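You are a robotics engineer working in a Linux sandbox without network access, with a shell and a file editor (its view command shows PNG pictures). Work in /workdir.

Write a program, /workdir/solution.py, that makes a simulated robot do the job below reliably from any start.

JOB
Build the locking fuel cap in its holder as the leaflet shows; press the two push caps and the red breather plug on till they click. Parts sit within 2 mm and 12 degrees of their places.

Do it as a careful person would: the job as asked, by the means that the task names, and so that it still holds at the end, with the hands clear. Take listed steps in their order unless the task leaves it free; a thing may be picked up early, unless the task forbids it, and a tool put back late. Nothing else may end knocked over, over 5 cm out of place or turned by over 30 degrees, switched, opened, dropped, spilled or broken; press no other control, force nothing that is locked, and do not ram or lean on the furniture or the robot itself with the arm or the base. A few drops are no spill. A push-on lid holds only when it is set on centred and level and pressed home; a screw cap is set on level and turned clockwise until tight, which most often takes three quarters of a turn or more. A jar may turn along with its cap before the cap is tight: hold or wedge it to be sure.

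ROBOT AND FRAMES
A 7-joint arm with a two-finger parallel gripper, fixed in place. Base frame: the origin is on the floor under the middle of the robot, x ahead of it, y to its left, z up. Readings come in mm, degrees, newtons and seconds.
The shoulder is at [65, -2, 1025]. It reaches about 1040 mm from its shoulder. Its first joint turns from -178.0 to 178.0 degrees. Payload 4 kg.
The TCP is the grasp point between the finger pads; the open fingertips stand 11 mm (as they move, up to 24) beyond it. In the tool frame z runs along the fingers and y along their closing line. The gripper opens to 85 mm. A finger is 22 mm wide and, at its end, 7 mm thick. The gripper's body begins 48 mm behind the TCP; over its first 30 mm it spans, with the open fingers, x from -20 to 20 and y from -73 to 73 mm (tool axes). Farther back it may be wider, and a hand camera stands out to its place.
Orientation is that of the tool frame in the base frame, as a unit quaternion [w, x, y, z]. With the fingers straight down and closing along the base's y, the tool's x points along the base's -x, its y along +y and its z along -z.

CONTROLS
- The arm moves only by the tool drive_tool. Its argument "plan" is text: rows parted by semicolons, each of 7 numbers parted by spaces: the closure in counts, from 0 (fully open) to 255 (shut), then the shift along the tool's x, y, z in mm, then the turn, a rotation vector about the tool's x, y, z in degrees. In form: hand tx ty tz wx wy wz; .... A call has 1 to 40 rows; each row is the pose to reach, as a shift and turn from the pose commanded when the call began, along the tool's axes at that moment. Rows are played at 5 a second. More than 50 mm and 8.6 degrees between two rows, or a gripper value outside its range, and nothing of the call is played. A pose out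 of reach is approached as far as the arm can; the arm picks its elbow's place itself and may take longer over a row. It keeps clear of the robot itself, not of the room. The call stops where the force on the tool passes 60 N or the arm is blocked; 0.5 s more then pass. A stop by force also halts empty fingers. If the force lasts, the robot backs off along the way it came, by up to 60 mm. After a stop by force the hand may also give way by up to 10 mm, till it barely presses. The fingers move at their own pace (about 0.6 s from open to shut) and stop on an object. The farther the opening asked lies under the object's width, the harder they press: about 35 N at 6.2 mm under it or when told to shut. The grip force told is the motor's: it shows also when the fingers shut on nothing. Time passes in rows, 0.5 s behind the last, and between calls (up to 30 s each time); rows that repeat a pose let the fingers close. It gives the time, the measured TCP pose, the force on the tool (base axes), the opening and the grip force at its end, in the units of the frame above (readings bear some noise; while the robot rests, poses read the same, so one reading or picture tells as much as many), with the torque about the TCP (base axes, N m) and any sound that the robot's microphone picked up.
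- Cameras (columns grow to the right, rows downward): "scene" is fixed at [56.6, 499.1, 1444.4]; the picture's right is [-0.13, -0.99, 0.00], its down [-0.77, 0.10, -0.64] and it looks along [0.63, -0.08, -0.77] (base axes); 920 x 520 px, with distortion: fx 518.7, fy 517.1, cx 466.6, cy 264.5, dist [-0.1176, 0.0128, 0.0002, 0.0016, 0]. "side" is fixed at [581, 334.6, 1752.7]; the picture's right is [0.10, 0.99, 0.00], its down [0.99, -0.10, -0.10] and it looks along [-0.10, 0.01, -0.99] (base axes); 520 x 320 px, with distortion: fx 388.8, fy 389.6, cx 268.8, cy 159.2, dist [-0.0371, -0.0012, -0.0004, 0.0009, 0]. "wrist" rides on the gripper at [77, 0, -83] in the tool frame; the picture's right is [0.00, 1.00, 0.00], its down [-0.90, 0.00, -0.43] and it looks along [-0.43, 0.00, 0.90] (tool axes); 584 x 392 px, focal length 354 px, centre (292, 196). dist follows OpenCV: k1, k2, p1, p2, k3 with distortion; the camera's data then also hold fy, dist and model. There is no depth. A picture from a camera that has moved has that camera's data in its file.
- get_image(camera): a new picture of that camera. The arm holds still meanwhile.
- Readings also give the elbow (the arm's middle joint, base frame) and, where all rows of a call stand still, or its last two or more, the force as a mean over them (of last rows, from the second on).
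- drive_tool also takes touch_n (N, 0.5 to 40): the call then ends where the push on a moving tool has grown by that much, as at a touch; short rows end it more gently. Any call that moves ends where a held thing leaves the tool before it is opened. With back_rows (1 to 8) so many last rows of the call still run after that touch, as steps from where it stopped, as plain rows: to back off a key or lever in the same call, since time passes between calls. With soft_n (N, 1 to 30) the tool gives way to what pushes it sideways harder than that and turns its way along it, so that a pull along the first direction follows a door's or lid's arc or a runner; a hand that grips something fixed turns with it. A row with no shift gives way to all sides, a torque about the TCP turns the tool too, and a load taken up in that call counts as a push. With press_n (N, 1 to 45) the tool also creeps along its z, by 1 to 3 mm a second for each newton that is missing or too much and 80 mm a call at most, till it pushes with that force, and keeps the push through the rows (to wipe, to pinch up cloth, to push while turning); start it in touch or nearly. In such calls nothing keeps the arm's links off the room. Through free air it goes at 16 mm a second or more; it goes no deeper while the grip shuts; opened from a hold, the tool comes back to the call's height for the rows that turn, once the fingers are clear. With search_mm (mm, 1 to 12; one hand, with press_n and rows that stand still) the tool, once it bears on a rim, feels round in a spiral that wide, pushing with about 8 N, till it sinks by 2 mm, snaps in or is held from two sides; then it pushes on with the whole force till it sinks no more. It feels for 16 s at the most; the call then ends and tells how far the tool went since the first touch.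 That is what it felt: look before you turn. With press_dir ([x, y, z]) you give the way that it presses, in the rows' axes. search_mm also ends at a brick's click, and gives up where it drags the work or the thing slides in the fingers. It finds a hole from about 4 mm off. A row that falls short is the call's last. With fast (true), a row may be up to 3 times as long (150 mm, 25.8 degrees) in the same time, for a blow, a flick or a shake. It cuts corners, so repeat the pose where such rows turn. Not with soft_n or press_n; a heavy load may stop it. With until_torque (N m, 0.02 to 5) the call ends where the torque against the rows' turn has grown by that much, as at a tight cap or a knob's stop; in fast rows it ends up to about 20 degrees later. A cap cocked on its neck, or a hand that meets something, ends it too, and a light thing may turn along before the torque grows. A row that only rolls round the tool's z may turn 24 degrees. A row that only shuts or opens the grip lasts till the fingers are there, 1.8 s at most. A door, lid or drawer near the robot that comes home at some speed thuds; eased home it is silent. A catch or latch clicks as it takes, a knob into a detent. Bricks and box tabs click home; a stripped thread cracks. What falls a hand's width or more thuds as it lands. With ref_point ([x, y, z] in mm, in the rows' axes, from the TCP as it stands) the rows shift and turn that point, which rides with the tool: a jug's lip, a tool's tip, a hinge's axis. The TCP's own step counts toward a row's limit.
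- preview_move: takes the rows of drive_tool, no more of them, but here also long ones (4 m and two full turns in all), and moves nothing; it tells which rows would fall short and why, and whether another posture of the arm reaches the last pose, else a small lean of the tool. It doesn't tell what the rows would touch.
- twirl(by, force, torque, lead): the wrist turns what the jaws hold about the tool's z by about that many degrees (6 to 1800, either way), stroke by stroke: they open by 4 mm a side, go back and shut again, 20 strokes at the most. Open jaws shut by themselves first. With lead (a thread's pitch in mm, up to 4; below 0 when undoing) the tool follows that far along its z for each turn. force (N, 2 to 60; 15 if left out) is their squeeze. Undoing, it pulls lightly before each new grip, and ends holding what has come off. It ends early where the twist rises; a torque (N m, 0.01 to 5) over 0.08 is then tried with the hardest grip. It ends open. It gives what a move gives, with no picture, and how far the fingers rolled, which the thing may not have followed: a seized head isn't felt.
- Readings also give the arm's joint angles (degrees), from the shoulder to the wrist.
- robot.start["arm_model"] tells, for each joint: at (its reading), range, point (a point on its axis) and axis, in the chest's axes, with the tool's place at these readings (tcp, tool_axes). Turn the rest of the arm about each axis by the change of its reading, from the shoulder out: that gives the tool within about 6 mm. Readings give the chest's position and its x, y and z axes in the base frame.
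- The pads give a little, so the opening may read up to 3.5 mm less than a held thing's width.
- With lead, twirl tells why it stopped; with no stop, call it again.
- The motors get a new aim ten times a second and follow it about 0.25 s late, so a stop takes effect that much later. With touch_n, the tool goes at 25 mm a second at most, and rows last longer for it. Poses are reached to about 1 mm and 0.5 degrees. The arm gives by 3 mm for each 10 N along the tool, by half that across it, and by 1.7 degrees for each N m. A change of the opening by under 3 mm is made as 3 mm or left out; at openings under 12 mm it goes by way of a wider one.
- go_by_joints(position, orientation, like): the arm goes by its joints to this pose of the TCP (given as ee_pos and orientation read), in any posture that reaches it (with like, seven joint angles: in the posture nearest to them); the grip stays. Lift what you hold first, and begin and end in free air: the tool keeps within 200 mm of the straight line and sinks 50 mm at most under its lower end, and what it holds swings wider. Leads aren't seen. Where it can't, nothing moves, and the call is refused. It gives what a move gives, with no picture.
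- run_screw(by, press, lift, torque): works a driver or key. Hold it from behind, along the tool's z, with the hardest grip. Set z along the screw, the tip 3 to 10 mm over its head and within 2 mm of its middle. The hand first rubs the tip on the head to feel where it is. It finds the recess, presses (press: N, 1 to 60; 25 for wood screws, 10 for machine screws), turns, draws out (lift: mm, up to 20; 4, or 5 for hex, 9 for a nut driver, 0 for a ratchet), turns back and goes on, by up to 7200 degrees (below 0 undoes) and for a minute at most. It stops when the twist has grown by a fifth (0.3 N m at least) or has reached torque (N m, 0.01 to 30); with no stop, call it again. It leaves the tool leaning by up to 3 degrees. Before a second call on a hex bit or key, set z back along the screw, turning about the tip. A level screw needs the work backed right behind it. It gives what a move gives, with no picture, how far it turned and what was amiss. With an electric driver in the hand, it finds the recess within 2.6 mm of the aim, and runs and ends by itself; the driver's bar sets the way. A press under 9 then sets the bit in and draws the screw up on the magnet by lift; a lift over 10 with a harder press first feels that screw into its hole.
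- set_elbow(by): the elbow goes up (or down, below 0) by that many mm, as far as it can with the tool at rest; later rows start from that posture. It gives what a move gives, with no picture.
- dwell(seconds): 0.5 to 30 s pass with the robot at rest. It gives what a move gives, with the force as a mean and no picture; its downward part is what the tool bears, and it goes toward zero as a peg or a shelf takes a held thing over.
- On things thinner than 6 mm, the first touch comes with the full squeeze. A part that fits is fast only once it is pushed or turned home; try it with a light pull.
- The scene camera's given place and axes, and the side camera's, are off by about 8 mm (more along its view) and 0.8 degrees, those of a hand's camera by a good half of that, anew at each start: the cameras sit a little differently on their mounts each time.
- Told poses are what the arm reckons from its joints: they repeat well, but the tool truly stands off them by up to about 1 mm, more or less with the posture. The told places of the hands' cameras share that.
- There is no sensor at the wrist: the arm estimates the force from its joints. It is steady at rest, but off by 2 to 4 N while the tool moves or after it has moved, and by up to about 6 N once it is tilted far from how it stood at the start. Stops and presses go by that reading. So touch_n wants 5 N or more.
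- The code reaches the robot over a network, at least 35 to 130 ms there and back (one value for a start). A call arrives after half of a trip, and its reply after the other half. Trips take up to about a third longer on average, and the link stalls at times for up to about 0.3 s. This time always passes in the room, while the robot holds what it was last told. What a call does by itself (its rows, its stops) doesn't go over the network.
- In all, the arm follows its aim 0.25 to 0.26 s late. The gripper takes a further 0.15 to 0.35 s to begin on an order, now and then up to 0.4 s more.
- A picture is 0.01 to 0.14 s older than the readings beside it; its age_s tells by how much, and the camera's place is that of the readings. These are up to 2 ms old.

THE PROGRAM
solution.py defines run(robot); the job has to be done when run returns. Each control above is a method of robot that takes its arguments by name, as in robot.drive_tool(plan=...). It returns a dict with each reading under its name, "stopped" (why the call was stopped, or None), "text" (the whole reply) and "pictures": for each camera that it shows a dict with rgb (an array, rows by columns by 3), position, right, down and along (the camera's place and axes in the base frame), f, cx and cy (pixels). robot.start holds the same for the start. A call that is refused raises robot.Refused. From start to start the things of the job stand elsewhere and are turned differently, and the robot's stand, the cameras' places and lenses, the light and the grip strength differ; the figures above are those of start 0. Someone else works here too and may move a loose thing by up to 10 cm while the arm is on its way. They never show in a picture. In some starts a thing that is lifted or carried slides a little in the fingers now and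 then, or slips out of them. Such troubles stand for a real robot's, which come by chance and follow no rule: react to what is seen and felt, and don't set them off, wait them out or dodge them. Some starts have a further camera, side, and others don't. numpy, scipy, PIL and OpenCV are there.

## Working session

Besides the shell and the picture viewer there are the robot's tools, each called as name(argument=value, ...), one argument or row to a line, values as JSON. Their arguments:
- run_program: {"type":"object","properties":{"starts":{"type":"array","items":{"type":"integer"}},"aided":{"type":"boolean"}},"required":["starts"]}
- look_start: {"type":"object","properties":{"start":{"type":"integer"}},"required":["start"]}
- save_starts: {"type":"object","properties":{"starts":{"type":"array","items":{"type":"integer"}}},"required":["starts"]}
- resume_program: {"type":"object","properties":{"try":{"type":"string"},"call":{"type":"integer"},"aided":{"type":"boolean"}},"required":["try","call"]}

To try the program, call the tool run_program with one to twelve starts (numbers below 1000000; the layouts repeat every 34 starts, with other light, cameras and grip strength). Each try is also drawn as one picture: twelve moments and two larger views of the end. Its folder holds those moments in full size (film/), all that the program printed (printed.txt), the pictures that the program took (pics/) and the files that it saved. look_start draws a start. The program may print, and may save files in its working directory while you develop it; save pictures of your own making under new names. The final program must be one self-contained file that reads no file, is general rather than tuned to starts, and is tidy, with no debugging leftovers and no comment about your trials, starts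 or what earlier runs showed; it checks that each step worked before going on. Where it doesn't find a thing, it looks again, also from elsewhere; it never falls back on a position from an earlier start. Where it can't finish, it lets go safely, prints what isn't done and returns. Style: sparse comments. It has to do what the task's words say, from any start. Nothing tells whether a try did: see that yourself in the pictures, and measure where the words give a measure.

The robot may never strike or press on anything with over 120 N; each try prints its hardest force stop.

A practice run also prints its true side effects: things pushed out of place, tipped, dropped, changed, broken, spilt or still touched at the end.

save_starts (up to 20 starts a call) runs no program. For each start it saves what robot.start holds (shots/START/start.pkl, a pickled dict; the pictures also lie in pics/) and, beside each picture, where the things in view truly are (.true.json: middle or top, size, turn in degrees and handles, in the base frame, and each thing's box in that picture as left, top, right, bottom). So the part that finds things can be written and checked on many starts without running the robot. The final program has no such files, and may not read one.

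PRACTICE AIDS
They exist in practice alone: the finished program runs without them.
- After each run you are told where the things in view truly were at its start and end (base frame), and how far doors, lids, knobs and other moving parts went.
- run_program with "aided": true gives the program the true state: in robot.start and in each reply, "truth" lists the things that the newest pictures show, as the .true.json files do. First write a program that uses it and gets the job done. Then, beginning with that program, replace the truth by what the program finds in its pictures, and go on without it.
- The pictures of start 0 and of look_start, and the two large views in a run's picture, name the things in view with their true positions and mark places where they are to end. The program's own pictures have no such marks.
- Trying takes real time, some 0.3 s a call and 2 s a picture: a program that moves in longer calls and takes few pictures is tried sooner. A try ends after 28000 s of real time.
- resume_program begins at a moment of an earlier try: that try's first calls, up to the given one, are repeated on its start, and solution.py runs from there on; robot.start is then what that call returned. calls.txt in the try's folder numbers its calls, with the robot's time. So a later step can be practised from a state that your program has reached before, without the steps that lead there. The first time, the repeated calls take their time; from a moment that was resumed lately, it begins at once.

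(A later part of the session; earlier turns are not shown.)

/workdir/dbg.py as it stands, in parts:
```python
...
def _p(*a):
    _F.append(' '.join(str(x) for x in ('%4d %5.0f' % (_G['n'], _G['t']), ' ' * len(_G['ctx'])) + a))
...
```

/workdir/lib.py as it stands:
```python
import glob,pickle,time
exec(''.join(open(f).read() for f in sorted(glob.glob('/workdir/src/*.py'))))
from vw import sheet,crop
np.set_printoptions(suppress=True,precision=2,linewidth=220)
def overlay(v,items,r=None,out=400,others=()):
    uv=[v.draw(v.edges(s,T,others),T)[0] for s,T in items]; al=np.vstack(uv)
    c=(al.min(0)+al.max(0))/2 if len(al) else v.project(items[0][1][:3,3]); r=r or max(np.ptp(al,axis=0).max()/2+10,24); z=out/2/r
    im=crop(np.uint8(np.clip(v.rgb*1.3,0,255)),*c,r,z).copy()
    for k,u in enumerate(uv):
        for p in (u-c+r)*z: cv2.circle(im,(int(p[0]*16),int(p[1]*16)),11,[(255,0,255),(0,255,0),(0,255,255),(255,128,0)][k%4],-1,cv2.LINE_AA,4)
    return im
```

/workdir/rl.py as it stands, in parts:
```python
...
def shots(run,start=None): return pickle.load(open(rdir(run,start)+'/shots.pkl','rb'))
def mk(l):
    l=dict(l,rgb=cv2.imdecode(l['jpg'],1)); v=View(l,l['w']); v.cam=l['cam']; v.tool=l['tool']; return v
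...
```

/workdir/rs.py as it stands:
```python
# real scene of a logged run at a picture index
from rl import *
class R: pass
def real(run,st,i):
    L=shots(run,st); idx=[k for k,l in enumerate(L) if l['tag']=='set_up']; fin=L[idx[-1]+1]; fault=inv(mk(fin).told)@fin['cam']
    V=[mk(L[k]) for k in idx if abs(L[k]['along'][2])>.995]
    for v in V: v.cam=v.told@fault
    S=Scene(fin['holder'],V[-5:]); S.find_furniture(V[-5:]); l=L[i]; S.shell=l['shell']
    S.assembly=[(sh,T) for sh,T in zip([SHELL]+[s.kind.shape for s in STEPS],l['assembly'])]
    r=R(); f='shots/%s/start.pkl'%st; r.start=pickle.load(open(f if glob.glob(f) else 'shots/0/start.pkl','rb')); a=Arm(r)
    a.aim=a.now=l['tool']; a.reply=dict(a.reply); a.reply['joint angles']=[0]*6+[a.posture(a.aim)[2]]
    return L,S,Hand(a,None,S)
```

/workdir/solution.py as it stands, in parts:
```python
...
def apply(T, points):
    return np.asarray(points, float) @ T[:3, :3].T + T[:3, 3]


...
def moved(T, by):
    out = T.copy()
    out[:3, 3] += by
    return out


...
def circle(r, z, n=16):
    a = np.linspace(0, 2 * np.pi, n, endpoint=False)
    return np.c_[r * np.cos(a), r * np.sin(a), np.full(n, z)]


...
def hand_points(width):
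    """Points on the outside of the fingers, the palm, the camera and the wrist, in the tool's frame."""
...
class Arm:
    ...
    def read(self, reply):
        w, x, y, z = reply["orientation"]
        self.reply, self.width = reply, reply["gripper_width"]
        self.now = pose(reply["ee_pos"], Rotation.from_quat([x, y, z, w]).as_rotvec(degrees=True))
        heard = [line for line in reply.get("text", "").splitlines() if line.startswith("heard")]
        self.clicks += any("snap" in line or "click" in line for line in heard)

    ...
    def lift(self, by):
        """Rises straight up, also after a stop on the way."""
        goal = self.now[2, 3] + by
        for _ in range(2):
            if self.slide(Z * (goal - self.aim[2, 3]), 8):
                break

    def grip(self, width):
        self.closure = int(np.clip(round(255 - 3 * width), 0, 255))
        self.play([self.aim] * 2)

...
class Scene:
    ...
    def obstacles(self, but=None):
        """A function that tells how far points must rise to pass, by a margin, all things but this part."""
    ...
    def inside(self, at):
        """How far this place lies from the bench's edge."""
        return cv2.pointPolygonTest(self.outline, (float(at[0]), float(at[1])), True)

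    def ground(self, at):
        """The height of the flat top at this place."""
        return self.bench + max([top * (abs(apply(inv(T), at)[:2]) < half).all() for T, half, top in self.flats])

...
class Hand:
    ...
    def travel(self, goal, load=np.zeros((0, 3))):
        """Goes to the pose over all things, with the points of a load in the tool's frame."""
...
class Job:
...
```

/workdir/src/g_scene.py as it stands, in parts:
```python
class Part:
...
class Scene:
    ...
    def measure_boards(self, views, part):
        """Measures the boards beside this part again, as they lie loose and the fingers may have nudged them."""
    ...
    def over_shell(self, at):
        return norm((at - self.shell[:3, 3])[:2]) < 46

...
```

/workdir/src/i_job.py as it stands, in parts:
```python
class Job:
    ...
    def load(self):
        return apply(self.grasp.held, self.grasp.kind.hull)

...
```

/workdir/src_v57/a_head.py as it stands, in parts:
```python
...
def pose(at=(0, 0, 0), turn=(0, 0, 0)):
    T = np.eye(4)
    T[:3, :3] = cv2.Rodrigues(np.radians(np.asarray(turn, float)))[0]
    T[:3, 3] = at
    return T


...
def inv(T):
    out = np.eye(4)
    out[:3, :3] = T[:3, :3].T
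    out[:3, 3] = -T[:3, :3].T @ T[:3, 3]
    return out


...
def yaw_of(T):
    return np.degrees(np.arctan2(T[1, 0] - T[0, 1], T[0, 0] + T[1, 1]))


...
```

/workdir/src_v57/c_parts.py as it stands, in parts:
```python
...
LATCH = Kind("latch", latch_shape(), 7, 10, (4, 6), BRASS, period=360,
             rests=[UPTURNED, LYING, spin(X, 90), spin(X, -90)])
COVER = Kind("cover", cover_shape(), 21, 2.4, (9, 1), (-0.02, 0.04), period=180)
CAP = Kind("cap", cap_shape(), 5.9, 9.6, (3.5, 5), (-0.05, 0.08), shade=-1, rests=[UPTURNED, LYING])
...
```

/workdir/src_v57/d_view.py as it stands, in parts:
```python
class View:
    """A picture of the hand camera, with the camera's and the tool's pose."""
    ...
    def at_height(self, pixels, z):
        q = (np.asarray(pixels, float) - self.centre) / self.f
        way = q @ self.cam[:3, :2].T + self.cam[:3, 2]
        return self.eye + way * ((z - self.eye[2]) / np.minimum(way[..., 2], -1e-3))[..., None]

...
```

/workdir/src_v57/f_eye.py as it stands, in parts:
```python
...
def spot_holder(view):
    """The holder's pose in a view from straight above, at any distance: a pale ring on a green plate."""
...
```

```bash
cd /workdir && export OMP_NUM_THREADS=1 OPENBLAS_NUM_THREADS=1 && python rl.py 061 1027 32,33,34,35,36,37,38,39 35; grep -n " 109 " runs/061_start1027/log.txt | cut -c1-700; grep -A8 "cap 0.81" runs/060_start1027/log.txt | cut -c1-220 | head -12; grep -l "didn't come up" runs/*/printed.txt; grep -h -B3 "didn't come up" runs/*/log.txt | grep -v "fit pic" | cut -c1-170 | tail -40
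```

```text
119: 109   689    . {} z 785.4 F [0.5, -0.5, -1.4] w 2.1 stopped in row 2: the force on the tool passed its limit at 60 N (the readings are from after the stop); the commanded pose is now the measured one ['stopped in row 2: the force on the tool passed its limit at 60 N (the readings are from after the stop); the commanded pose is now']
120: 109   689    TROUBLE the cap didn't come up pic 35
121: 109   689  recover 
  61   636   examine -> cap 0.81 at [548.73 108.97 752.53] yaw -0 tilt 0 TRUE d[ 0.3  0.  -0.3] yaw 72.0 tilt 0 foot 752.0 pic 21
  61   636  way_out -> None
  61   636  draw_out 
  64   645   . {'touch_n': 6} z 785.1 F [0.0, 2.5, 2.2] w 0.0  
  65   647   . {'press_n': 8} z 780.1 F [-3.8, -0.1, 1.6] w 0.0  
  71   656   examine -> cap 0.00 at [578.73 108.97 752.54] yaw 0 tilt 0 TRUE d[-29.7   0.   -0.3] yaw 71.0 tilt 0 foot 752.0 pic 23
  71   656   search_for ('cap', 0)
  76   661   search_for -> ['cap 0.95 at [600.88 427.95 740.54] yaw 0 tilt 0 TRUE d[ 0.1  0.  -0.3] yaw -80.0 tilt 0 foot 740.0', 'cap 0.72 at [549.12 108.8  752.54] yaw -0 tilt 0 TRUE d[-0.1  0.2 -0.3] yaw 71.0 tilt 0 f
  81   670   examine -> cap 0.83 at [548.83 109.02 752.53] yaw -0 tilt 0 TRUE d[ 0.2 -0.  -0.3] yaw 71.0 tilt 0 foot 752.0 pic 27
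runs/024_start7/printed.txt
runs/042_start27/printed.txt
runs/048_start31/printed.txt
runs/051_start113/printed.txt
runs/054_start1003/printed.txt
runs/054_start1004/printed.txt
runs/058_start1025/printed.txt
runs/059_start1027/printed.txt
runs/061_start1027/printed.txt
 123   202   pre 62.4 0.0
 124   204   GRIP z 756.1 -> 759.1 F [0.0, -1.7, 6.9] w 59.6 f 20.6 tip 0.8
 125   204   . {} z 770.1 F [0.0, -1.9, -0.3] w 54.0 stopped in row 3: the held thing left the tool; the commanded pose is now the measured one ['stopped in row 3: the he
 125   204   TROUBLE the plate didn't come up pic 33
--
 144   231   pre 62.4 0.8
 145   233   GRIP z 755.6 -> 758.7 F [1.7, 0.4, 3.3] w 60.1 f 16.7 tip 0.5
 146   234   . {} z 777.3 F [-0.7, 0.5, -1.8] w 65.9 stopped in row 4: the held thing left the tool; the commanded pose is now the measured one ['stopped in row 4: the he
 146   234   TROUBLE the plate didn't come up pic 37
--
 201   310   GRIP z 756.1 -> 759.2 F [-1.0, -1.6, 7.4] w 59.6 f 16.3 tip 0.9
 202   311   . {} z 775.5 F [1.8, -0.7, 0.0] w 58.0 stopped in row 3: the held thing left the tool; the commanded pose is now the measured one ['stopped in row 3: the hel
 202   311   TROUBLE the plate didn't come up pic 49
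--
 278   416   pre 62.4 0.9
 279   418   GRIP z 755.7 -> 759.4 F [-0.7, -1.4, 4.9] w 59.6 f 41.7 tip 1.1
 280   419   . {} z 777.7 F [-1.0, -0.7, -0.9] w 58.4 stopped in row 4: the held thing left the tool; the commanded pose is now the measured one ['stopped in row 4: the h
 280   419   TROUBLE the plate didn't come up pic 65
--
 520   765   pre 44.3 0.2
 521   766   GRIP z 759.7 -> 761.9 F [-0.9, -1.7, 5.2] w 42.0 f 17.0 tip 0.4
 522   768   . {} z 787.9 F [2.5, 1.8, -1.1] w 39.3 stopped in row 4: the held thing left the tool; the commanded pose is now the measured one ['stopped in row 4: the hel
 522   768   TROUBLE the cover didn't come up pic 113
--
 275   500     . {} z 803.5 F [-0.6, -3.0, 0.3] w 46.9 stopped in row 1: the held thing left the tool; the commanded pose is now the measured one ['stopped in row 1: the 
 275   500     TROUBLE the gasket didn't come up pic 89
--
 295   536     . {} z 810.2 F [-1.1, -1.6, -0.6] w 46.9 stopped in row 1: the held thing left the tool; the commanded pose is now the measured one ['stopped in row 1: the
 295   536     TROUBLE the gasket didn't come up pic 96
--
 199   331     . {} z 796.6 F [-0.1, -0.3, -0.4] w 54.2 stopped in row 1: the held thing left the tool; the commanded pose is now the measured one ['stopped in row 1: the
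 199   331     TROUBLE the gasket didn't come up pic 57
--
 385   639     grip 2.8 -> w 11.6 f 36.0 z 780.8
 386   640    . {} z 797.7 F [-2.3, -1.8, -3.2] w 2.1 stopped in row 3: the held thing left the tool; the commanded pose is now the measured one ['stopped in row 3: the h
 386   640    TROUBLE the cap didn't come up pic 117
--
 108   688     grip 2.8 -> w 11.6 f 34.7 z 780.9
 109   689    . {} z 785.4 F [0.5, -0.5, -1.4] w 2.1 stopped in row 2: the force on the tool passed its limit at 60 N (the readings are from after the stop); the commande
 109   689    TROUBLE the cap didn't come up pic 35
```

View /workdir/pics/a.png

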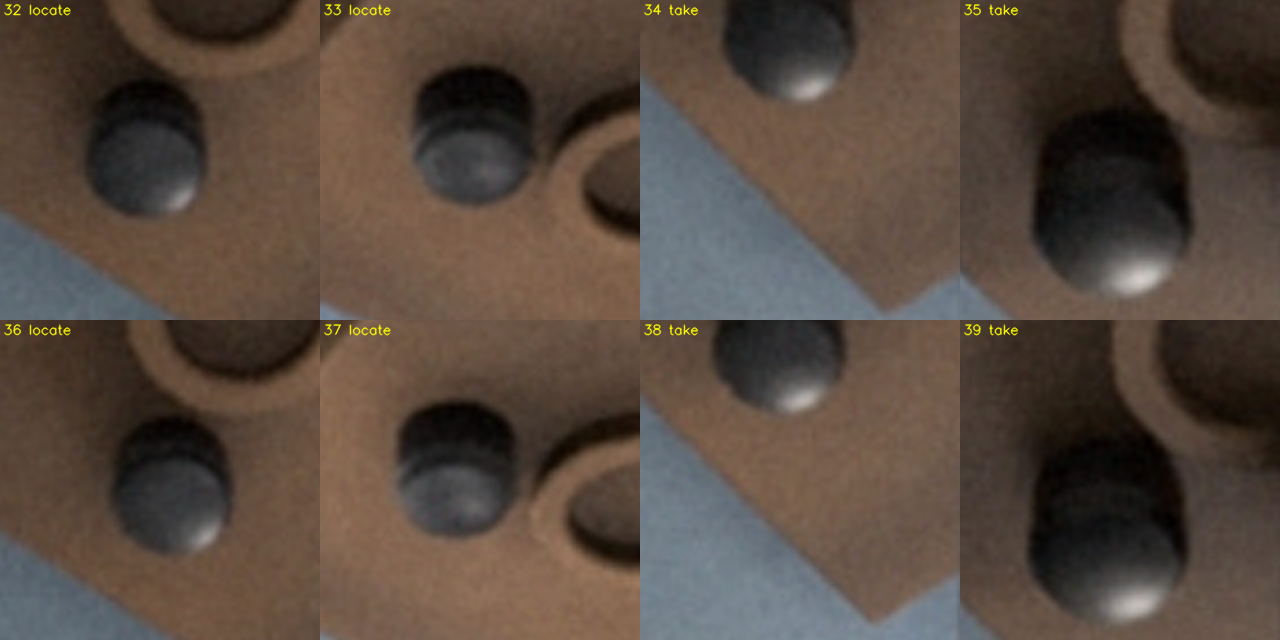

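```bash
cd /workdir && export OMP_NUM_THREADS=1 OPENBLAS_NUM_THREADS=1 && cat rl.py | head -20; cat > mb.py <<'E'
from rs import *
import json
L,S,H=real('059',1027,60)
fin=L[60]; fault=inv(mk(fin).told)@fin['cam']; mount=inv(fin['tool'])@mk(fin).told
def vw(n):
    f='runs/058_start1027/pics/%03d_wrist.json'%n; c=json.load(open(f)); c['rgb']=cv2.imread(f[:-4]+'png')[...,::-1]
    v=View(c,85); v.cam=v.told@fault; v.tool=v.told@inv(mount); return v
S.loose=[Part(COVER,pose((634,186,760.6),Z*-26))]
for a,b in ((348,350),(363,365),(378,380),(393,395),(406,408),(420,423),(433,435),(446,448),(632,634)):
    t=time.time(); S.measure_boards([vw(a),vw(b)],Part(LATCH,pose((620,235,740.6),Z*60)))
    print(a,[(T[:2,3],round(yaw_of(T),1)) for _,T in S.boards][0],S.loose[0].T[:3,3],'%.1fs'%(time.time()-t))
# unmoved boards
import os
n=bad=0
for d in sorted(glob.glob('runs/05[0-3]_start*'))[:22]:
    if not os.path.exists(d+'/shots.pkl'): continue
    run,st=d[5:8],int(d.split('start')[1])
    try: L,S,H=real(run,st,20)
    except Exception as e: print(d,e); continue
    B=[T.copy() for _,T in S.boards]
    for k in range(len(L)-1):
        if L[k]['tag'].endswith('locate') and L[k+1]['tag'].endswith('locate') and not L[k-1]['tag'].endswith('locate'):
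            V=[mk(L[k]),mk(L[k+1])]; at=V[0].at_height(V[0].centre,S.bench+12)
            if S.over_shell(at): continue
            S.measure_boards(V,Part(CAP,pose(at))); n+=1
            for (_,T),P in zip(S.boards,B):
                if not np.allclose(T,P):
                    bad+=1; print(d,k,'from',P[:2,3],round(yaw_of(P),1),'to',T[:2,3],round(yaw_of(T),1),[(t['centre'],t['yaw']) for t in L[k]['truth'] or [] if 'board' in t['name']]); P[:]=T
print(n,bad)
E
timeout 560 python mb.py
```

```text
from lib import *
import sys
KN={s.kind.name:s.kind for s in STEPS}
def rdir(run,start=None):
    return sorted(glob.glob('/workdir/runs/%03d_start%s'%(int(run),'*' if start is None else start)))[0]
def shots(run,start=None): return pickle.load(open(rdir(run,start)+'/shots.pkl','rb'))
def mk(l):
    l=dict(l,rgb=cv2.imdecode(l['jpg'],1)); v=View(l,l['w']); v.cam=l['cam']; v.tool=l['tool']; return v
if __name__=='__main__':
    # rl.py run start idx,idx [radius] [o]
    L=shots(sys.argv[1],sys.argv[2]); r=int(sys.argv[4]) if len(sys.argv)>4 else 0; ims=[]; idx=[]
    for q in sys.argv[3].split(','): idx+=list(range(int(q.split('-')[0]),int(q.split('-')[-1])+1))
    for i in idx:
        l=L[i]; v=mk(l); im=np.uint8(np.clip(v.rgb*1.2,0,255))
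        if not r: ims.append(cv2.resize(im,None,fx=.7,fy=.7,interpolation=cv2.INTER_AREA)); continue
        c=(292,196) if l['tag'].split('/')[-1] in('locate','make_room') else (292,255)
        if l['held'] is not None:
            k=KN[l['kind']]; c=v.project(apply(v.tool@l['held'],k.middle))
        im=crop(im,*c,r,160/r).copy()
        if l['held'] is not None and len(sys.argv)>5:
348 (array([647.69, 110.77]), np.float64(54.1)) [634.  186.  760.6] 0.5s
363 (array([647.69, 110.77]), np.float64(54.1)) [634.  186.  760.6] 0.5s
378 (array([649.96, 109.52]), np.float64(52.3)) [638.66 185.15 760.6 ] 0.5s
393 (array([651.72, 106.59]), np.float64(51.7)) [641.25 182.34 760.6 ] 0.4s
406 (array([651.72, 106.59]), np.float64(51.7)) [641.25 182.34 760.6 ] 0.4s
420 (array([653.42, 103.63]), np.float64(50.2)) [644.9  179.62 760.6 ] 0.5s
433 (array([653.42, 103.63]), np.float64(50.2)) [644.9  179.62 760.6 ] 0.4s
446 (array([653.42, 103.63]), np.float64(50.2)) [644.9  179.62 760.6 ] 0.4s
632 (array([653.42, 103.63]), np.float64(50.2)) [644.9  179.62 760.6 ] 0.4s
runs/051_start106 12 from [248.5 471.5] 37.2 to [247.69 470.61] 37.1 [([248.0, 471.0, 751.0], -53.0)]
129 1
```

```bash
cd /workdir && cat > x16.py <<'E'

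_ins = Job.insert; _done = set(); _R = []
def _tight(j, step, seat):
    a, s = j.arm, j.scene
    if not _R: _R.append(np.random.default_rng(int(abs(a.now[0, 3] * 10 + a.now[1, 3] * 1000)) + SEED))
    r = _R[0]
    if step.kind.large or len(j.todo) in _done: return _ins(j, step, seat)
    _done.add(len(j.todo))
    if r.random() > SHARE: return _ins(j, step, seat)
    rise = s.obstacles(); best = []
    for _ in range(1500):
        at = s.holder[:3, 3] + np.r_[r.uniform(-150, 150, 2), 0]; at[2] = s.ground(at)
        if s.inside(at) > 60 and rise(at[None], 7) < 0.5 and (s.leaflet is None or apply(inv(s.leaflet), at)[0] < -110):
            best.append((sum(rise((at + w)[None], 0) > 1 for q in (11, 17, 24) for w in circle(q, 0)) * (0.6 if at[2] > s.bench + 1 else 1) + r.normal(0, 2.5), at))
    at = max(best, key=lambda b: b[0])[1]
    P = a.aim @ j.grasp.held; pts = apply(P, step.kind.hull)
    T = moved(a.aim, at - np.r_[apply(P, step.kind.middle)[:2], pts[:, 2].min()] + Z * r.uniform(13, 30))
    T = moved(T, Z * max(rise(apply(T, hand_points(40)), 5) + 3, 0))
    j.hand.travel(T, j.load); a.grip(j.grasp.width + 14); _p('DROP', step.kind.name, at); a.lift(30)
    s.loose.append(Part(step.kind, pose(at))); j.grasp = None
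Job.insert = _tight
E
cat > mt.sh <<'E'
cd /workdir; cat src/*.py dbg.py x16.py > solution.py; echo "SEED, SHARE = $1, $2" >> solution.py; sed -i 's/print("Trying again, as %s." % trouble)/pass/' solution.py; python -c "exec(open('solution.py').read())"
E
chmod +x mt.sh; ./mt.sh 1 1.0; cat sm.py
```

```text
import glob,sys,re
# compact summary: sm.py firstrun [lastrun]
a=int(sys.argv[1]); b=int(sys.argv[2]) if len(sys.argv)>2 else a
for d in sorted(glob.glob('runs/*_start*'),key=lambda d:(int(d[5:8]),int(d.split('start')[1]))):
    if not a<=int(d[5:8])<=b: continue
    try: L=open(d+'/log.txt').read().split('\n')
    except FileNotFoundError: continue
    out=[]; cur=cn=''
    for l in L:
        t=l[11:].strip()
        if t.startswith('advance'):
            k=t.split()[-1]
            n=t.split()[-2]; out.append('|'+k if (k,n)!=(cur,cn) else ''); cur=k; cn=n
        elif t.startswith('set_up'): out.append('z'+t.split(']')[0].split()[-1]+' n%d'%t.count('np.float'))
        elif t.startswith('TROUBLE'): out.append(' <'+t[12:].replace('the '+cur+' ','').replace(cur+' ','')+' @'+l[:4].strip()+'>')
        elif t.startswith('relocate'): out.append(' RELOC')
        elif t.startswith('search_for ('): out.append(' SRCH'+t[-2])
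        elif 'search_mm' in t: out.append(' sp' if cur!='plug' else '')
        elif t.startswith('rummage'): out.append(' RUM')
        elif t=='DROP': out.append(' DROP')
        elif t.startswith('make_room'): out.append(' ROOM')
        elif t.startswith('examine_seat'):
            q=float(t.split()[2]); dd=[float(x) for x in t.split('[')[1].split(']')[0].split()]
            if q<(.42 if cur=='barrel' else .62) or max(map(abs,dd[:2]))>1.3 or dd[2]>(5 if cur=='gasket' else 2.6 if cur in('cap','plug') else 1.3): out.append(' seat(%.2f %.1f %.1f %.1f p%s)'%(q,*dd,t.split('pic ')[1].split()[0]))
        elif t.startswith('examine') or t.startswith('hunt') and not L[L.index(l)+1][11:].strip().startswith('examine '):
            m=re.search(r'(\S+) at .* tilt (\d+) TRUE d\[(.*)\] yaw \S+ tilt (\d+)',t); q=float(t.split()[3])
            if m:
                dd=max(abs(float(x)) for x in m.group(3).split())
                if q<(.42 if cur=='barrel' else .55) or dd>1.9 or abs(int(m.group(2))-int(m.group(4)))>5 or int(m.group(4))>3: out.append(' '+t[:2]+'(%.2f d%.0f t%s/%s)'%(q,dd,m.group(2),m.group(4)))
            elif q<.55: out.append(' ex(%.2f)'%q)
        elif t.startswith('. ') and ('thud' in t or 'left the tool' in t and cur!='gasket' or 'reach' in t or ('stopped' in t and 'as was asked' not in t and 'left the tool' not in t)):
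            out.append(' ['+('thud' if 'thud' in t else 'left' if 'left the tool' in t else t[t.index('w ')+7:][:60])+' @'+l[:4].strip()+']')
        elif 'Traceback' in t: out.append(' CRASH')
    s=re.sub(r'\|\w+(?=\||$)','',''.join(out))
    s=re.sub(r' DROP <rt slipped out pic \d+ @(\d+)>',r' D@\1',s)
    s=re.sub(r' (seat\(0\.[0-4][^)]*\) hu|hu|ex)\(0\.[0-3]\d d\d\d+ [^)]*\)','.',s)
    print(d[5:],'%ss'%L[-2][:10].split()[1],s[:1100],'=>',open(d+'/printed.txt').read().strip().split('\n')[-1][:90].replace('The fuel cap is built.','OK'))
```

run_program(
  starts=[1027,301,305,310,316,322],
  aided=true,
)

```text
start 1027: the program ran to its end; ended at 1611 s after 922 calls; force stops 0; side effects: none; picture: runs/062_start1027/film.png
truly, at the start (base frame, mm): fuel cap barrel middle [675.0, 406.0, 755.0], turned 164.0 degrees; seal spring middle [382.0, 492.0, 763.0], turned -51.0 degrees; seal plate middle [443.0, 418.0, 761.0], turned -51.0 degrees; rubber gasket middle [307.0, 431.0, 762.0], turned -51.0 degrees; latch body middle [534.0, 555.0, 749.0], turned 179.0 degrees; drive cam middle [804.0, -25.0, 745.0], turned 88.0 degrees; brass latch middle [624.0, 126.0, 757.0], turned -28.0 degrees; brass latch middle [671.0, 92.0, 757.0], turned -42.0 degrees; latch cover middle [634.0, 186.0, 761.0], turned -26.0 degrees; push cap middle [549.0, 109.0, 757.0], turned 72.0 degrees; push cap middle [601.0, 428.0, 745.0], turned -80.0 degrees; breather plug middle [678.0, 264.0, 747.0], turned 20.0 degrees; latch board middle [648.0, 111.0, 751.0], turned -36.0 degrees; fuel cap shell middle [593.0, 324.0, 771.0], turned -45.0 degrees
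truly, at the end (base frame, mm): fuel cap barrel middle [593.0, 324.0, 768.0], turned 133.0 degrees; seal spring middle [593.0, 324.0, 756.0], turned -68.0 degrees; seal plate middle [593.0, 324.0, 760.0], turned -83.0 degrees; rubber gasket middle [593.0, 324.0, 764.0], turned -32.0 degrees; latch body middle [593.0, 324.0, 776.0], turned 134.0 degrees; drive cam middle [593.0, 324.0, 779.0], turned 133.0 degrees; brass latch middle [581.0, 337.0, 779.0], turned 136.0 degrees; brass latch middle [605.0, 312.0, 779.0], turned -48.0 degrees; latch cover middle [593.0, 324.0, 786.0], turned 134.0 degrees; push cap middle [603.0, 334.0, 792.0], turned -107.0 degrees; push cap middle [582.0, 314.0, 792.0], turned 133.0 degrees; breather plug middle [593.0, 324.0, 790.0], turned 152.0 degrees; fuel cap shell middle [593.0, 324.0, 771.0], turned -46.0 degrees; latch board middle [648.0, 111.0, 751.0], turned -36.0 degrees; ring board middle [375.0, 424.0, 751.0], turned -51.0 degrees; leaflet middle [863.0, 468.0, 873.0], turned -52.0 degrees
The fuel cap is built.

start 301: the program ran to its end; ended at 2571 s after 1541 calls; force stops 0; side effects: none; picture: runs/062_start301/film.png
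truly, at the start (base frame, mm): fuel cap barrel middle [754.0, 218.0, 755.0], turned 27.0 degrees; seal spring middle [329.0, 641.0, 763.0], turned -29.0 degrees; seal plate middle [413.0, 595.0, 761.0], turned -29.0 degrees; rubber gasket middle [283.0, 556.0, 762.0], turned -29.0 degrees; latch body middle [211.0, 484.0, 749.0], turned 42.0 degrees; drive cam middle [396.0, 327.0, 745.0], turned 63.0 degrees; brass latch middle [604.0, 282.0, 757.0], turned -37.0 degrees; brass latch middle [644.0, 241.0, 757.0], turned -51.0 degrees; latch cover middle [622.0, 339.0, 761.0], turned -35.0 degrees; push cap middle [598.0, 434.0, 745.0], turned 160.0 degrees; push cap middle [542.0, 110.0, 745.0], turned -34.0 degrees; breather plug middle [404.0, 370.0, 746.0], turned 76.0 degrees; fuel cap shell middle [486.0, 430.0, 771.0], turned -45.0 degrees; latch board middle [624.0, 264.0, 751.0], turned -45.0 degrees; ring board middle [348.0, 576.0, 751.0], turned -29.0 degrees
truly, at the end (base frame, mm): fuel cap barrel middle [487.0, 429.0, 768.0], turned 167.0 degrees; seal spring middle [486.0, 429.0, 756.0], turned -27.0 degrees; seal plate middle [487.0, 430.0, 760.0], turned -12.0 degrees; rubber gasket middle [487.0, 429.0, 764.0], turned -25.0 degrees; latch body middle [487.0, 430.0, 776.0], turned 168.0 degrees; drive cam middle [487.0, 429.0, 779.0], turned -13.0 degrees; brass latch middle [424.0, 353.0, 745.0], turned 74.0 degrees; brass latch middle [504.0, 426.0, 779.0], turned -14.0 degrees; latch cover middle [451.0, 420.0, 772.0], turned 116.0 degrees; push cap middle [598.0, 434.0, 745.0], turned 160.0 degrees; push cap middle [453.0, 338.0, 745.0], turned 112.0 degrees; breather plug middle [404.0, 370.0, 746.0], turned 76.0 degrees; fuel cap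 shell middle [487.0, 429.0, 771.0], turned -12.0 degrees; latch board middle [624.0, 264.0, 751.0], turned -45.0 degrees; ring board middle [348.0, 576.0, 751.0], turned -29.0 degrees; leaflet middle [640.0, 673.0, 873.0], turned -36.0 degrees
Stopped, as the cap couldn't be fitted. Not fitted: cap, cap, plug.

start 305: the program ran to its end; ended at 1400 s after 784 calls; force stops 0; side effects: none; picture: runs/062_start305/film.png
truly, at the start (base frame, mm): fuel cap barrel middle [686.0, -51.0, 755.0], turned 19.0 degrees; seal spring middle [412.0, 460.0, 763.0], turned -57.0 degrees; seal plate middle [464.0, 380.0, 761.0], turned -57.0 degrees; rubber gasket middle [332.0, 408.0, 762.0], turned -57.0 degrees; latch body middle [545.0, 343.0, 749.0], turned -97.0 degrees; drive cam middle [826.0, 4.0, 745.0], turned 167.0 degrees; brass latch middle [714.0, 119.0, 757.0], turned -35.0 degrees; brass latch middle [757.0, 79.0, 757.0], turned -49.0 degrees; latch cover middle [731.0, 177.0, 761.0], turned -33.0 degrees; push cap middle [556.0, 171.0, 745.0], turned -131.0 degrees; push cap middle [686.0, 226.0, 745.0], turned -154.0 degrees; breather plug middle [562.0, 63.0, 746.0], turned 167.0 degrees
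truly, at the end (base frame, mm): fuel cap barrel middle [593.0, 253.0, 768.0], turned 134.0 degrees; seal spring middle [592.0, 253.0, 756.0], turned -82.0 degrees; seal plate middle [593.0, 253.0, 760.0], turned -71.0 degrees; rubber gasket middle [594.0, 253.0, 764.0], turned -42.0 degrees; latch body middle [593.0, 253.0, 776.0], turned 135.0 degrees; drive cam middle [593.0, 253.0, 779.0], turned 135.0 degrees; brass latch middle [605.0, 241.0, 779.0], turned -45.0 degrees; brass latch middle [581.0, 265.0, 779.0], turned 135.0 degrees; latch cover middle [593.0, 253.0, 786.0], turned -45.0 degrees; push cap middle [583.0, 243.0, 792.0], turned -36.0 degrees; push cap middle [603.0, 264.0, 792.0], turned -115.0 degrees; breather plug middle [593.0, 253.0, 790.0], turned 115.0 degrees; fuel cap shell middle [593.0, 253.0, 771.0], turned -45.0 degrees; latch board middle [736.0, 101.0, 751.0], turned -43.0 degrees; leaflet middle [723.0, 491.0, 873.0], turned -60.0 degrees; ring board middle [398.0, 394.0, 751.0], turned -57.0 degrees
The fuel cap is built.

start 310: the program ran to its end; ended at 37 s after 18 calls; force stops 0; side effects: none; picture: runs/062_start310/film.png
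truly, at the start (base frame, mm): fuel cap barrel middle [720.0, 141.0, 755.0], turned 17.0 degrees; seal spring middle [257.0, 538.0, 763.0], turned -53.0 degrees; seal plate middle [315.0, 462.0, 761.0], turned -53.0 degrees; rubber gasket middle [181.0, 480.0, 762.0], turned -53.0 degrees; latch body middle [98.0, 531.0, 749.0], turned -63.0 degrees; drive cam middle [337.0, 262.0, 745.0], turned -73.0 degrees; brass latch middle [533.0, 212.0, 757.0], turned -37.0 degrees; brass latch middle [573.0, 170.0, 757.0], turned -51.0 degrees; latch cover middle [552.0, 269.0, 761.0], turned -35.0 degrees; push cap middle [656.0, 386.0, 745.0], turned 171.0 degrees; push cap middle [414.0, 234.0, 745.0], turned -58.0 degrees; breather plug middle [716.0, 382.0, 746.0], turned 119.0 degrees; latch board middle [554.0, 193.0, 751.0], turned -45.0 degrees; fuel cap shell middle [416.0, 359.0, 771.0], turned -45.0 degrees
truly, at the end (base frame, mm): fuel cap barrel middle [720.0, 141.0, 755.0], turned 17.0 degrees; seal spring middle [257.0, 538.0, 763.0], turned -53.0 degrees; seal plate middle [315.0, 462.0, 761.0], turned -53.0 degrees; rubber gasket middle [181.0, 480.0, 762.0], turned -53.0 degrees; latch body middle [98.0, 531.0, 749.0], turned -63.0 degrees; drive cam middle [337.0, 262.0, 745.0], turned -73.0 degrees; brass latch middle [533.0, 212.0, 757.0], turned -37.0 degrees; brass latch middle [573.0, 170.0, 757.0], turned -51.0 degrees; latch cover middle [552.0, 269.0, 761.0], turned -35.0 degrees; push cap middle [656.0, 386.0, 745.0], turned 171.0 degrees; push cap middle [414.0, 234.0, 745.0], turned -58.0 degrees; breather plug middle [716.0, 382.0, 746.0], turned 119.0 degrees
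Stopped, as the arm was stopped. Not fitted: barrel, spring, plate, gasket, body, cam, latch, latch, cover, cap, cap, plug.

start 316: the program ran to its end; ended at 1472 s after 877 calls; force stops 0; side effects: none; picture: runs/062_start316/film.png
truly, at the start (base frame, mm): fuel cap barrel middle [682.0, 166.0, 767.0], turned -57.0 degrees; seal spring middle [344.0, 471.0, 763.0], turned -34.0 degrees; seal plate middle [423.0, 417.0, 761.0], turned -34.0 degrees; rubber gasket middle [290.0, 392.0, 762.0], turned -34.0 degrees; latch body middle [550.0, 472.0, 749.0], turned 131.0 degrees; drive cam middle [449.0, 285.0, 745.0], turned -14.0 degrees; brass latch middle [698.0, 125.0, 757.0], turned -49.0 degrees; brass latch middle [729.0, 76.0, 757.0], turned -63.0 degrees; latch cover middle [728.0, 177.0, 761.0], turned -47.0 degrees; push cap middle [652.0, 289.0, 745.0], turned -105.0 degrees; push cap middle [634.0, 142.0, 757.0], turned -168.0 degrees; breather plug middle [736.0, 7.0, 758.0], turned 103.0 degrees; ring board middle [356.0, 405.0, 751.0], turned -34.0 degrees; fuel cap shell middle [557.0, 288.0, 771.0], turned -45.0 degrees
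truly, at the end (base frame, mm): fuel cap barrel middle [558.0, 289.0, 768.0], turned -46.0 degrees; seal spring middle [558.0, 289.0, 756.0], turned -52.0 degrees; seal plate middle [557.0, 289.0, 760.0], turned -51.0 degrees; rubber gasket middle [558.0, 289.0, 764.0], turned -19.0 degrees; latch body middle [558.0, 289.0, 776.0], turned 135.0 degrees; drive cam middle [558.0, 289.0, 779.0], turned 133.0 degrees; brass latch middle [546.0, 302.0, 779.0], turned 135.0 degrees; brass latch middle [570.0, 277.0, 779.0], turned -44.0 degrees; latch cover middle [558.0, 289.0, 786.0], turned -46.0 degrees; push cap middle [547.0, 278.0, 792.0], turned -31.0 degrees; push cap middle [568.0, 299.0, 792.0], turned -131.0 degrees; breather plug middle [558.0, 289.0, 790.0], turned 123.0 degrees; fuel cap shell middle [558.0, 289.0, 771.0], turned -46.0 degrees; ring board middle [357.0, 404.0, 751.0], turned -34.0 degrees; latch board middle [714.0, 101.0, 751.0], turned -57.0 degrees; leaflet middle [838.0, 414.0, 873.0], turned -51.0 degrees
The fuel cap is built.

start 322: the program ran to its end; ended at 1349 s after 805 calls; force stops 0; side effects: none; picture: runs/062_start322/film.png
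truly, at the start (base frame, mm): fuel cap barrel middle [747.0, 32.0, 767.0], turned -103.0 degrees; seal spring middle [418.0, 417.0, 763.0], turned -43.0 degrees; seal plate middle [489.0, 351.0, 761.0], turned -43.0 degrees; rubber gasket middle [353.0, 347.0, 762.0], turned -43.0 degrees; latch body middle [364.0, 515.0, 749.0], turned -44.0 degrees; drive cam middle [698.0, 194.0, 757.0], turned -56.0 degrees; brass latch middle [740.0, 163.0, 757.0], turned -35.0 degrees; brass latch middle [782.0, 122.0, 757.0], turned -49.0 degrees; latch cover middle [757.0, 220.0, 761.0], turned -33.0 degrees; push cap middle [648.0, -62.0, 745.0], turned -110.0 degrees; breather plug middle [756.0, -28.0, 746.0], turned 131.0 degrees; fuel cap shell middle [593.0, 253.0, 771.0], turned -45.0 degrees
truly, at the end (base frame, mm): fuel cap barrel middle [593.0, 253.0, 768.0], turned -45.0 degrees; seal spring middle [593.0, 253.0, 756.0], turned -72.0 degrees; seal plate middle [593.0, 253.0, 760.0], turned -53.0 degrees; rubber gasket middle [593.0, 253.0, 764.0], turned -87.0 degrees; latch body middle [593.0, 253.0, 776.0], turned -45.0 degrees; drive cam middle [593.0, 254.0, 779.0], turned -46.0 degrees; brass latch middle [605.0, 242.0, 779.0], turned -45.0 degrees; brass latch middle [580.0, 265.0, 779.0], turned 135.0 degrees; latch cover middle [593.0, 253.0, 786.0], turned -45.0 degrees; push cap middle [603.0, 264.0, 792.0], turned -67.0 degrees; push cap middle [583.0, 243.0, 792.0], turned 20.0 degrees; breather plug middle [593.0, 253.0, 790.0], turned 65.0 degrees; fuel cap shell middle [593.0, 253.0, 771.0], turned -45.0 degrees; latch board middle [762.0, 145.0, 751.0], turned -43.0 degrees; ring board middle [421.0, 349.0, 751.0], turned -43.0 degrees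; leaflet middle [838.0, 406.0, 873.0], turned -38.0 degrees
The fuel cap is built.
```

```bash
cd /workdir; cat runs/062_start310/log.txt | cut -c1-600; cat runs/062_start310/calls.txt | tr '\n' ';'; echo; sed -i "s/elif t=='DROP'/elif t.startswith('way_out -> by'): out.append(' DRAW')\n        elif t.startswith('DROP')/; s/s\[:1100\]/s[:2600]/" sm.py; python sm.py 62
```

```text
  15    32   . {} z 1017.7 F [0.2, -0.6, -0.3] w 85.3  ["out of reach, approached as far as the arm can: row 12 (row 12: the arm would meet the robot's body; short by 31.0 mm and 5.0 degr"]
  15    32   TROUBLE the arm was stopped pic 5
  15    32  recover 
  18    37  END
1 0.1 s get_image;2 1.1 s drive_tool;3 1.9 s drive_tool;4 6.1 s go_by_joints;5 7.5 s drive_tool;6 7.6 s get_image;7 10.6 s drive_tool;8 10.6 s get_image;9 15.0 s drive_tool;10 15.1 s get_image;11 21.8 s drive_tool;12 22.0 s get_image;13 28.5 s drive_tool;14 28.6 s get_image;15 32.4 s drive_tool;16 33.4 s drive_tool;17 34.8 s drive_tool;18 37.0 s drive_tool;
062_start301 2571s z739.91 n12|barrel RELOC DROP.. SRCH0 ex(0.77 d0 t90/90) RELOC sp|cam DROP RELOC|latch DROP ex(0.89 d1 t178/180) RELOC DRAW <was hemmed in pic 100 @348> ex(0.88 d0 t180/180) RELOC ex(0.80 d0 t90/90) RELOC|latch DROP RELOC DRAW <was hemmed in pic 124 @444>|cap DROP RELOC [stopped in row 7: the arm was blocked (hand on something out @535] <arm was stopped pic 151 @535> <fingers met something beside pic 154 @552> <fingers met something beside pic 157 @564> sp sp sp <doesn't go in pic 169 @609> sp sp sp <doesn't go in pic 180 @657> sp sp sp <doesn't go in pic 192 @707> sp sp sp <doesn't go in pic 206 @761> sp sp sp <doesn't go in pic 217 @809> sp sp sp <doesn't go in pic 230 @861> sp sp sp <doesn't go in pic 241 @909> sp sp sp <doesn't go in pic 252 @957>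 sp sp sp <doesn't go in pic 264 @1007> sp sp sp <doesn't go in pic 275 @1055> sp sp sp <doesn't go in pic 287 @1105> sp sp sp <doesn't go in pic 298 @1153> sp sp sp <doesn't go in pic 309 @1201> sp sp sp <doesn't go in pic 321 @1251> sp sp sp <doesn't go in pic 333 @1301> sp sp sp <doesn't go in pic 346 @1353> sp sp sp <doesn't go in pic 358 @1403> sp sp sp <doesn't go in pic 369 @1451> sp sp sp <doesn't go in pic 381 @1501> sp <has moved in the fingers pic 389 @1533> => Stopped, as the cap couldn't be fitted. Not fitted: cap, cap, plug.
062_start305 1400s z740.14 n12|barrel DROP.. SRCH0 ex(0.75 d1 t90/90) RELOC DRAW <was hemmed in pic 23 @65> ex(0.67 d1 t90/90) RELOC|spring ex(0.73 d2 t2/0)|gasket hu(0.81 d0 t4/4)|cam RELOC DROP. SRCH0 ex(0.71 d0 t90/90) RELOC|latch DROP ex(0.72 d1 t90/90) RELOC|latch DROP. SRCH0 ex(0.82 d0 t180/180) RELOC DRAW <was hemmed in pic 131 @448> ex(0.86 d1 t180/180) RELOC ex(0.73 d0 t90/90) RELOC|cap DROP RELOC|cap DROP RELOC|plug DROP. SRCH0 ex(0.67 d1 t90/90) RELOC => OK
062_start310 37s  [ ["out of reach, approached as far as the arm can: row 12 (r @15] <armwasstoppedpic5 @15> => Stopped, as the arm was stopped. Not fitted: barrel, spring, plate, gasket, body, cam, lat
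062_start316 1472s z739.77 n12|barrel DROP|spring <slipped out pic 35 @98> [left @99]|cam DROP RELOC|latch [left @289] <rt slipped out pic 90 @289> ex(0.47 d4 t180/180) RELOC ex(0.81 d0 t180/180) RELOC [left @323] <rt slipped out pic 98 @323> ex(0.87 d0 t137/137) RELOC ex(0.87 d1 t180/180) RELOC ex(0.78 d0 t90/90) RELOC [left @376] <rt slipped out pic 110 @376>. SRCH0 ex(0.88 d1 t180/180) RELOC <grip on is wrong pic 118 @399> ex(0.88 d1 t180/180) RELOC ex(0.89 d0 t180/180) RELOC ex(0.80 d1 t90/90) RELOC [left @473] <rt slipped out pic 135 @473>. SRCH0 RELOC [left @518] <rt slipped out pic 148 @518> seat(0.19 0.9 -0.3 2.6 p150) hu(0.75 d1 t45/45)|latch DROP ex(0.82 d0 t40/39)|cap DROP.. SRCH0 ex(0.79 d1 t90/89) RELOC DRAW <was hemmed in pic 196 @669> ex(0.86 d1 t180/180) RELOC ex(0.92 d1 t90/89) RELOC|cap DROP RELOC DRAW <was hemmed in pic 222 @776>|plug DROP => OK
062_start322 1349s z740.03 n12|barrel DROP.. SRCH0 ex(0.64 d1 t90/90) RELOC|body. SRCH0|cam DROP RELOC|latch DROP ex(0.74 d1 t90/90) RELOC ex(0.79 d0 t90/90) RELOC sp|latch RELOC DROP ex(0.84 d1 t26/26) RELOC|cap ex(0.79 d0 t90/89) RELOC ex(0.82 d0 t90/89) RELOC DROP RELOC|cap DROP ex(0.77 d0 t180/180) RELOC ex(0.87 d1 t90/89) RELOC|plug DROP RELOC => OK
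062_start1027 1611s z739.95 n12|barrel RELOC DROP|gasket <rt slipped out pic 55 @171>. SRCH0 ex(0.83 d1 t11/11)|body <has moved in the fingers pic 75 @240> [left @241]|cam RELOC DROP RELOC|latch [left @369] <didn't come up pic 110 @369> DROP RELOC|latch DROP ex(0.64 d1 t180/180) RELOC <grip on is wrong pic 138 @466> ex(0.76 d0 t180/180) RELOC DRAW <was hemmed in pic 140 @478> ex(0.80 d0 t180/180) RELOC ex(0.76 d0 t90/90) RELOC|cap DROP ex(0.80 d0 t90/89) RELOC DRAW <was hemmed in pic 174 @605> ex(0.85 d0 t180/180) RELOC ex(0.85 d1 t90/89) RELOC|cap DROP hu(0.58 d0 t80/89) ex(0.58 d1 t90/89) RELOC DRAW <was hemmed in pic 200 @714> hu(0.26 d1 t46/89) ex(0.50 d1 t90/89) RELOC ex(0.90 d0 t90/89) RELOC|plug ex(0.70 d0 t90/90) RELOC DROP.. SRCH0 ex(0.72 d1 t180/180) RELOC hu(0.57 d1 t9/90) ex(0.60 d1 t90/90) RELOC => OK
```

View /workdir/runs/062_start310/film.png

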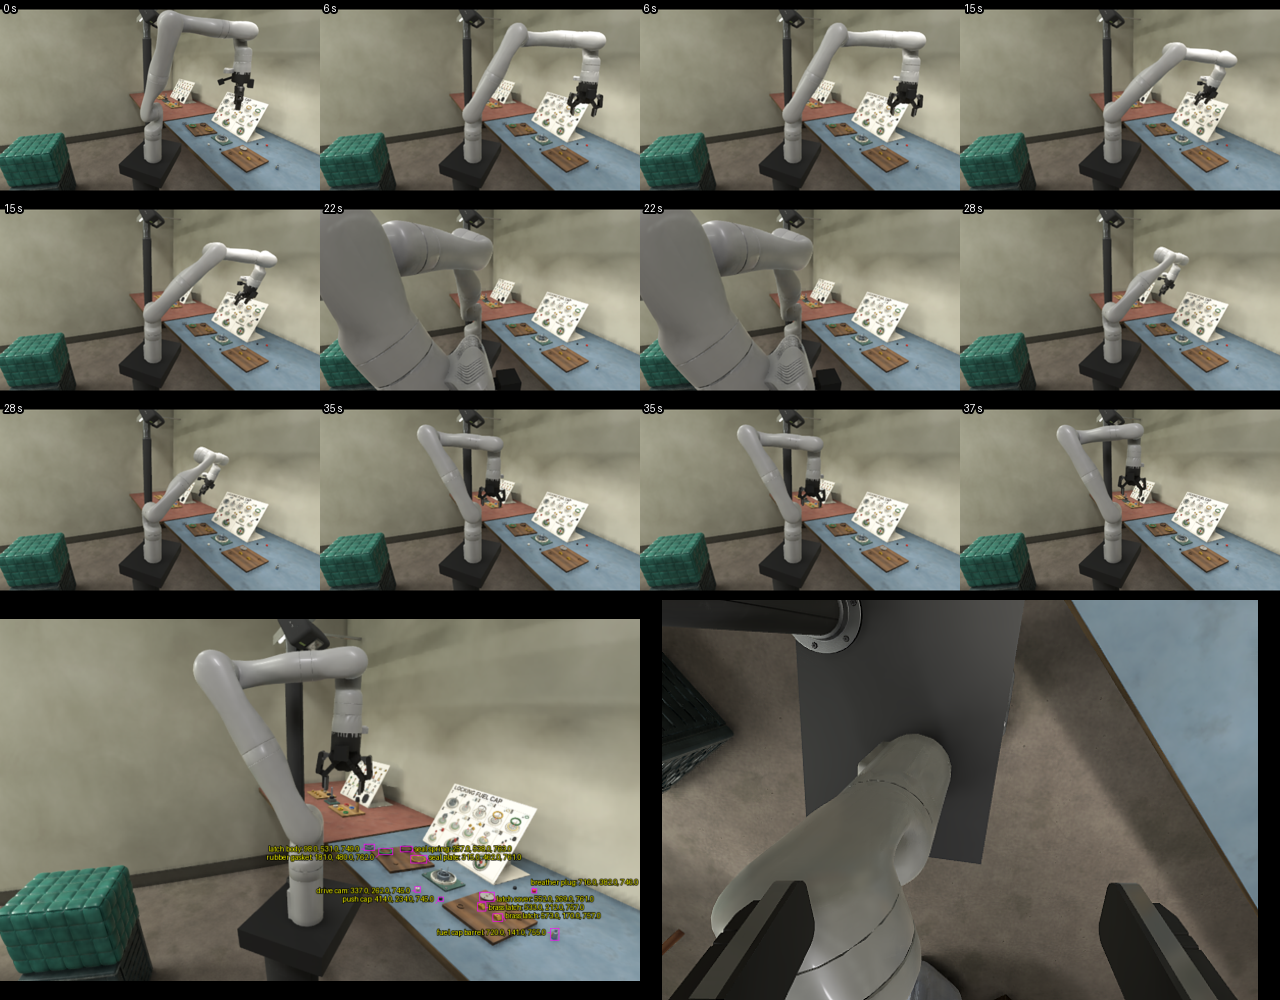

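```bash
cd /workdir && export OMP_NUM_THREADS=1 OPENBLAS_NUM_THREADS=1 && sed -n 50,140p src/f_eye.py; python rl.py 062 310 1-5; python - <<'E'
from rl import *
L=shots('062',310)
for i in range(1,6):
    v=mk(L[i]); T,s=spot_holder(v); print(i,s,None if T is None else T[:3,3],v.eye)
E
```

```text
            view.cam = view.told @ self.fault
        return pose(best.x[6:9], Z * best.x[9])


def sight_holder(view, guess, depth, turn, radius):
    """The holder's pose in a view, where its distance, turn and place are this uncertain."""
    way = guess[:3, 3] - view.eye
    steps = np.arange(-int(50 * depth / norm(way)), int(50 * depth / norm(way)) + 1) / 50
    poses = [moved(guess, way * s) @ spin(Z, a) for s in steps for a in np.arange(-turn, turn + 1, 2)]
    fits = [fit([view], HOLDER, T, (3, 3, 3, 0.3, 0.3, 1)) for _, T in search(view, HOLDER, poses, radius)[:3]]
    return best_of(fits)


def peaks(response, apart, least):
    """Pixels of the local maxima, strongest first."""
    row, col = np.nonzero((response >= cv2.dilate(response, np.ones((int(apart) | 1,) * 2))) & (response > least))
    return np.c_[col, row][np.argsort(-response[row, col])]


def roundness(view, radii):
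    """For each pixel, how well circles of these radii round it suit the picture's edges."""
    half = int(max(radii)) + 3
    offset = np.mgrid[-half:half + 1, -half:half + 1][::-1].reshape(2, -1).T
    weight = sum(np.maximum(1 - abs(norm(offset) - r), 0) for r in radii)
    stamp = doubled(offset / np.maximum(norm(offset), 1)[:, None]) * (weight / weight.sum())[:, None]
    stamp = stamp.reshape(2 * half + 1, -1, 2)
    return sum(cv2.filter2D(view.grain[..., k], -1, stamp[..., k], borderType=cv2.BORDER_CONSTANT) for k in (0, 1))


def busyness(view, radius):
    """For each pixel, how much of its surroundings is edges that run in different directions."""
    grain = view.grain * norm(view.grain)[..., None]
    mean = cv2.GaussianBlur(np.dstack([grain, norm(grain)]), (0, 0), radius)
    return mean[..., 2] - norm(mean[..., :2])


def spot_holder(view):
    """The holder's pose in a view from straight above, at any distance: a pale ring on a green plate."""
    rings = []
    for distance in np.geomspace(220, 700, 40):
        response = roundness(view, view.f / distance * np.array([44, 39.5]))
        for pixel in peaks(response, 30, 0.25)[:4]:
            at = view.at_height(pixel, view.eye[2] - distance)
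            ring, plate = view.tones(at + circle(42, 0, 32))[1], view.tones(at + circle(49, -8, 32))[1]
            if len(ring) > 24 and len(plate) > 24:
                contrast = plate - np.median(ring, 0)
                green = (norm(contrast[:, :2] - GREEN) < 0.12) & (contrast[:, 2] < -0.2)
                rings.append((response[pixel[1], pixel[0]] * green.mean(), at - 16 * Z))
    fits = []
    for score, at in sorted(rings, key=lambda item: -item[0])[:3]:
        if score > 0.1:
            found = search(view, HOLDER, [pose(at, Z * yaw) for yaw in range(-90, 90, 3)], 4)
            fits += [sight_holder(view, T, 16, 2, 4) for _, T in found[:1]]
    return best_of(fits)
1 0.0 None [ 637.    98.  1130.4]
2 0.0 None [ 592.  -242.2 1129.2]
3 0.44389401242642174 [571.88 500.3  640.89] [ 483.   405.8 1130.1]
4 0.0 None [ 365.3 -498.1 1128.5]
5 0.0 None [ 191.1  573.8 1122.3]
```

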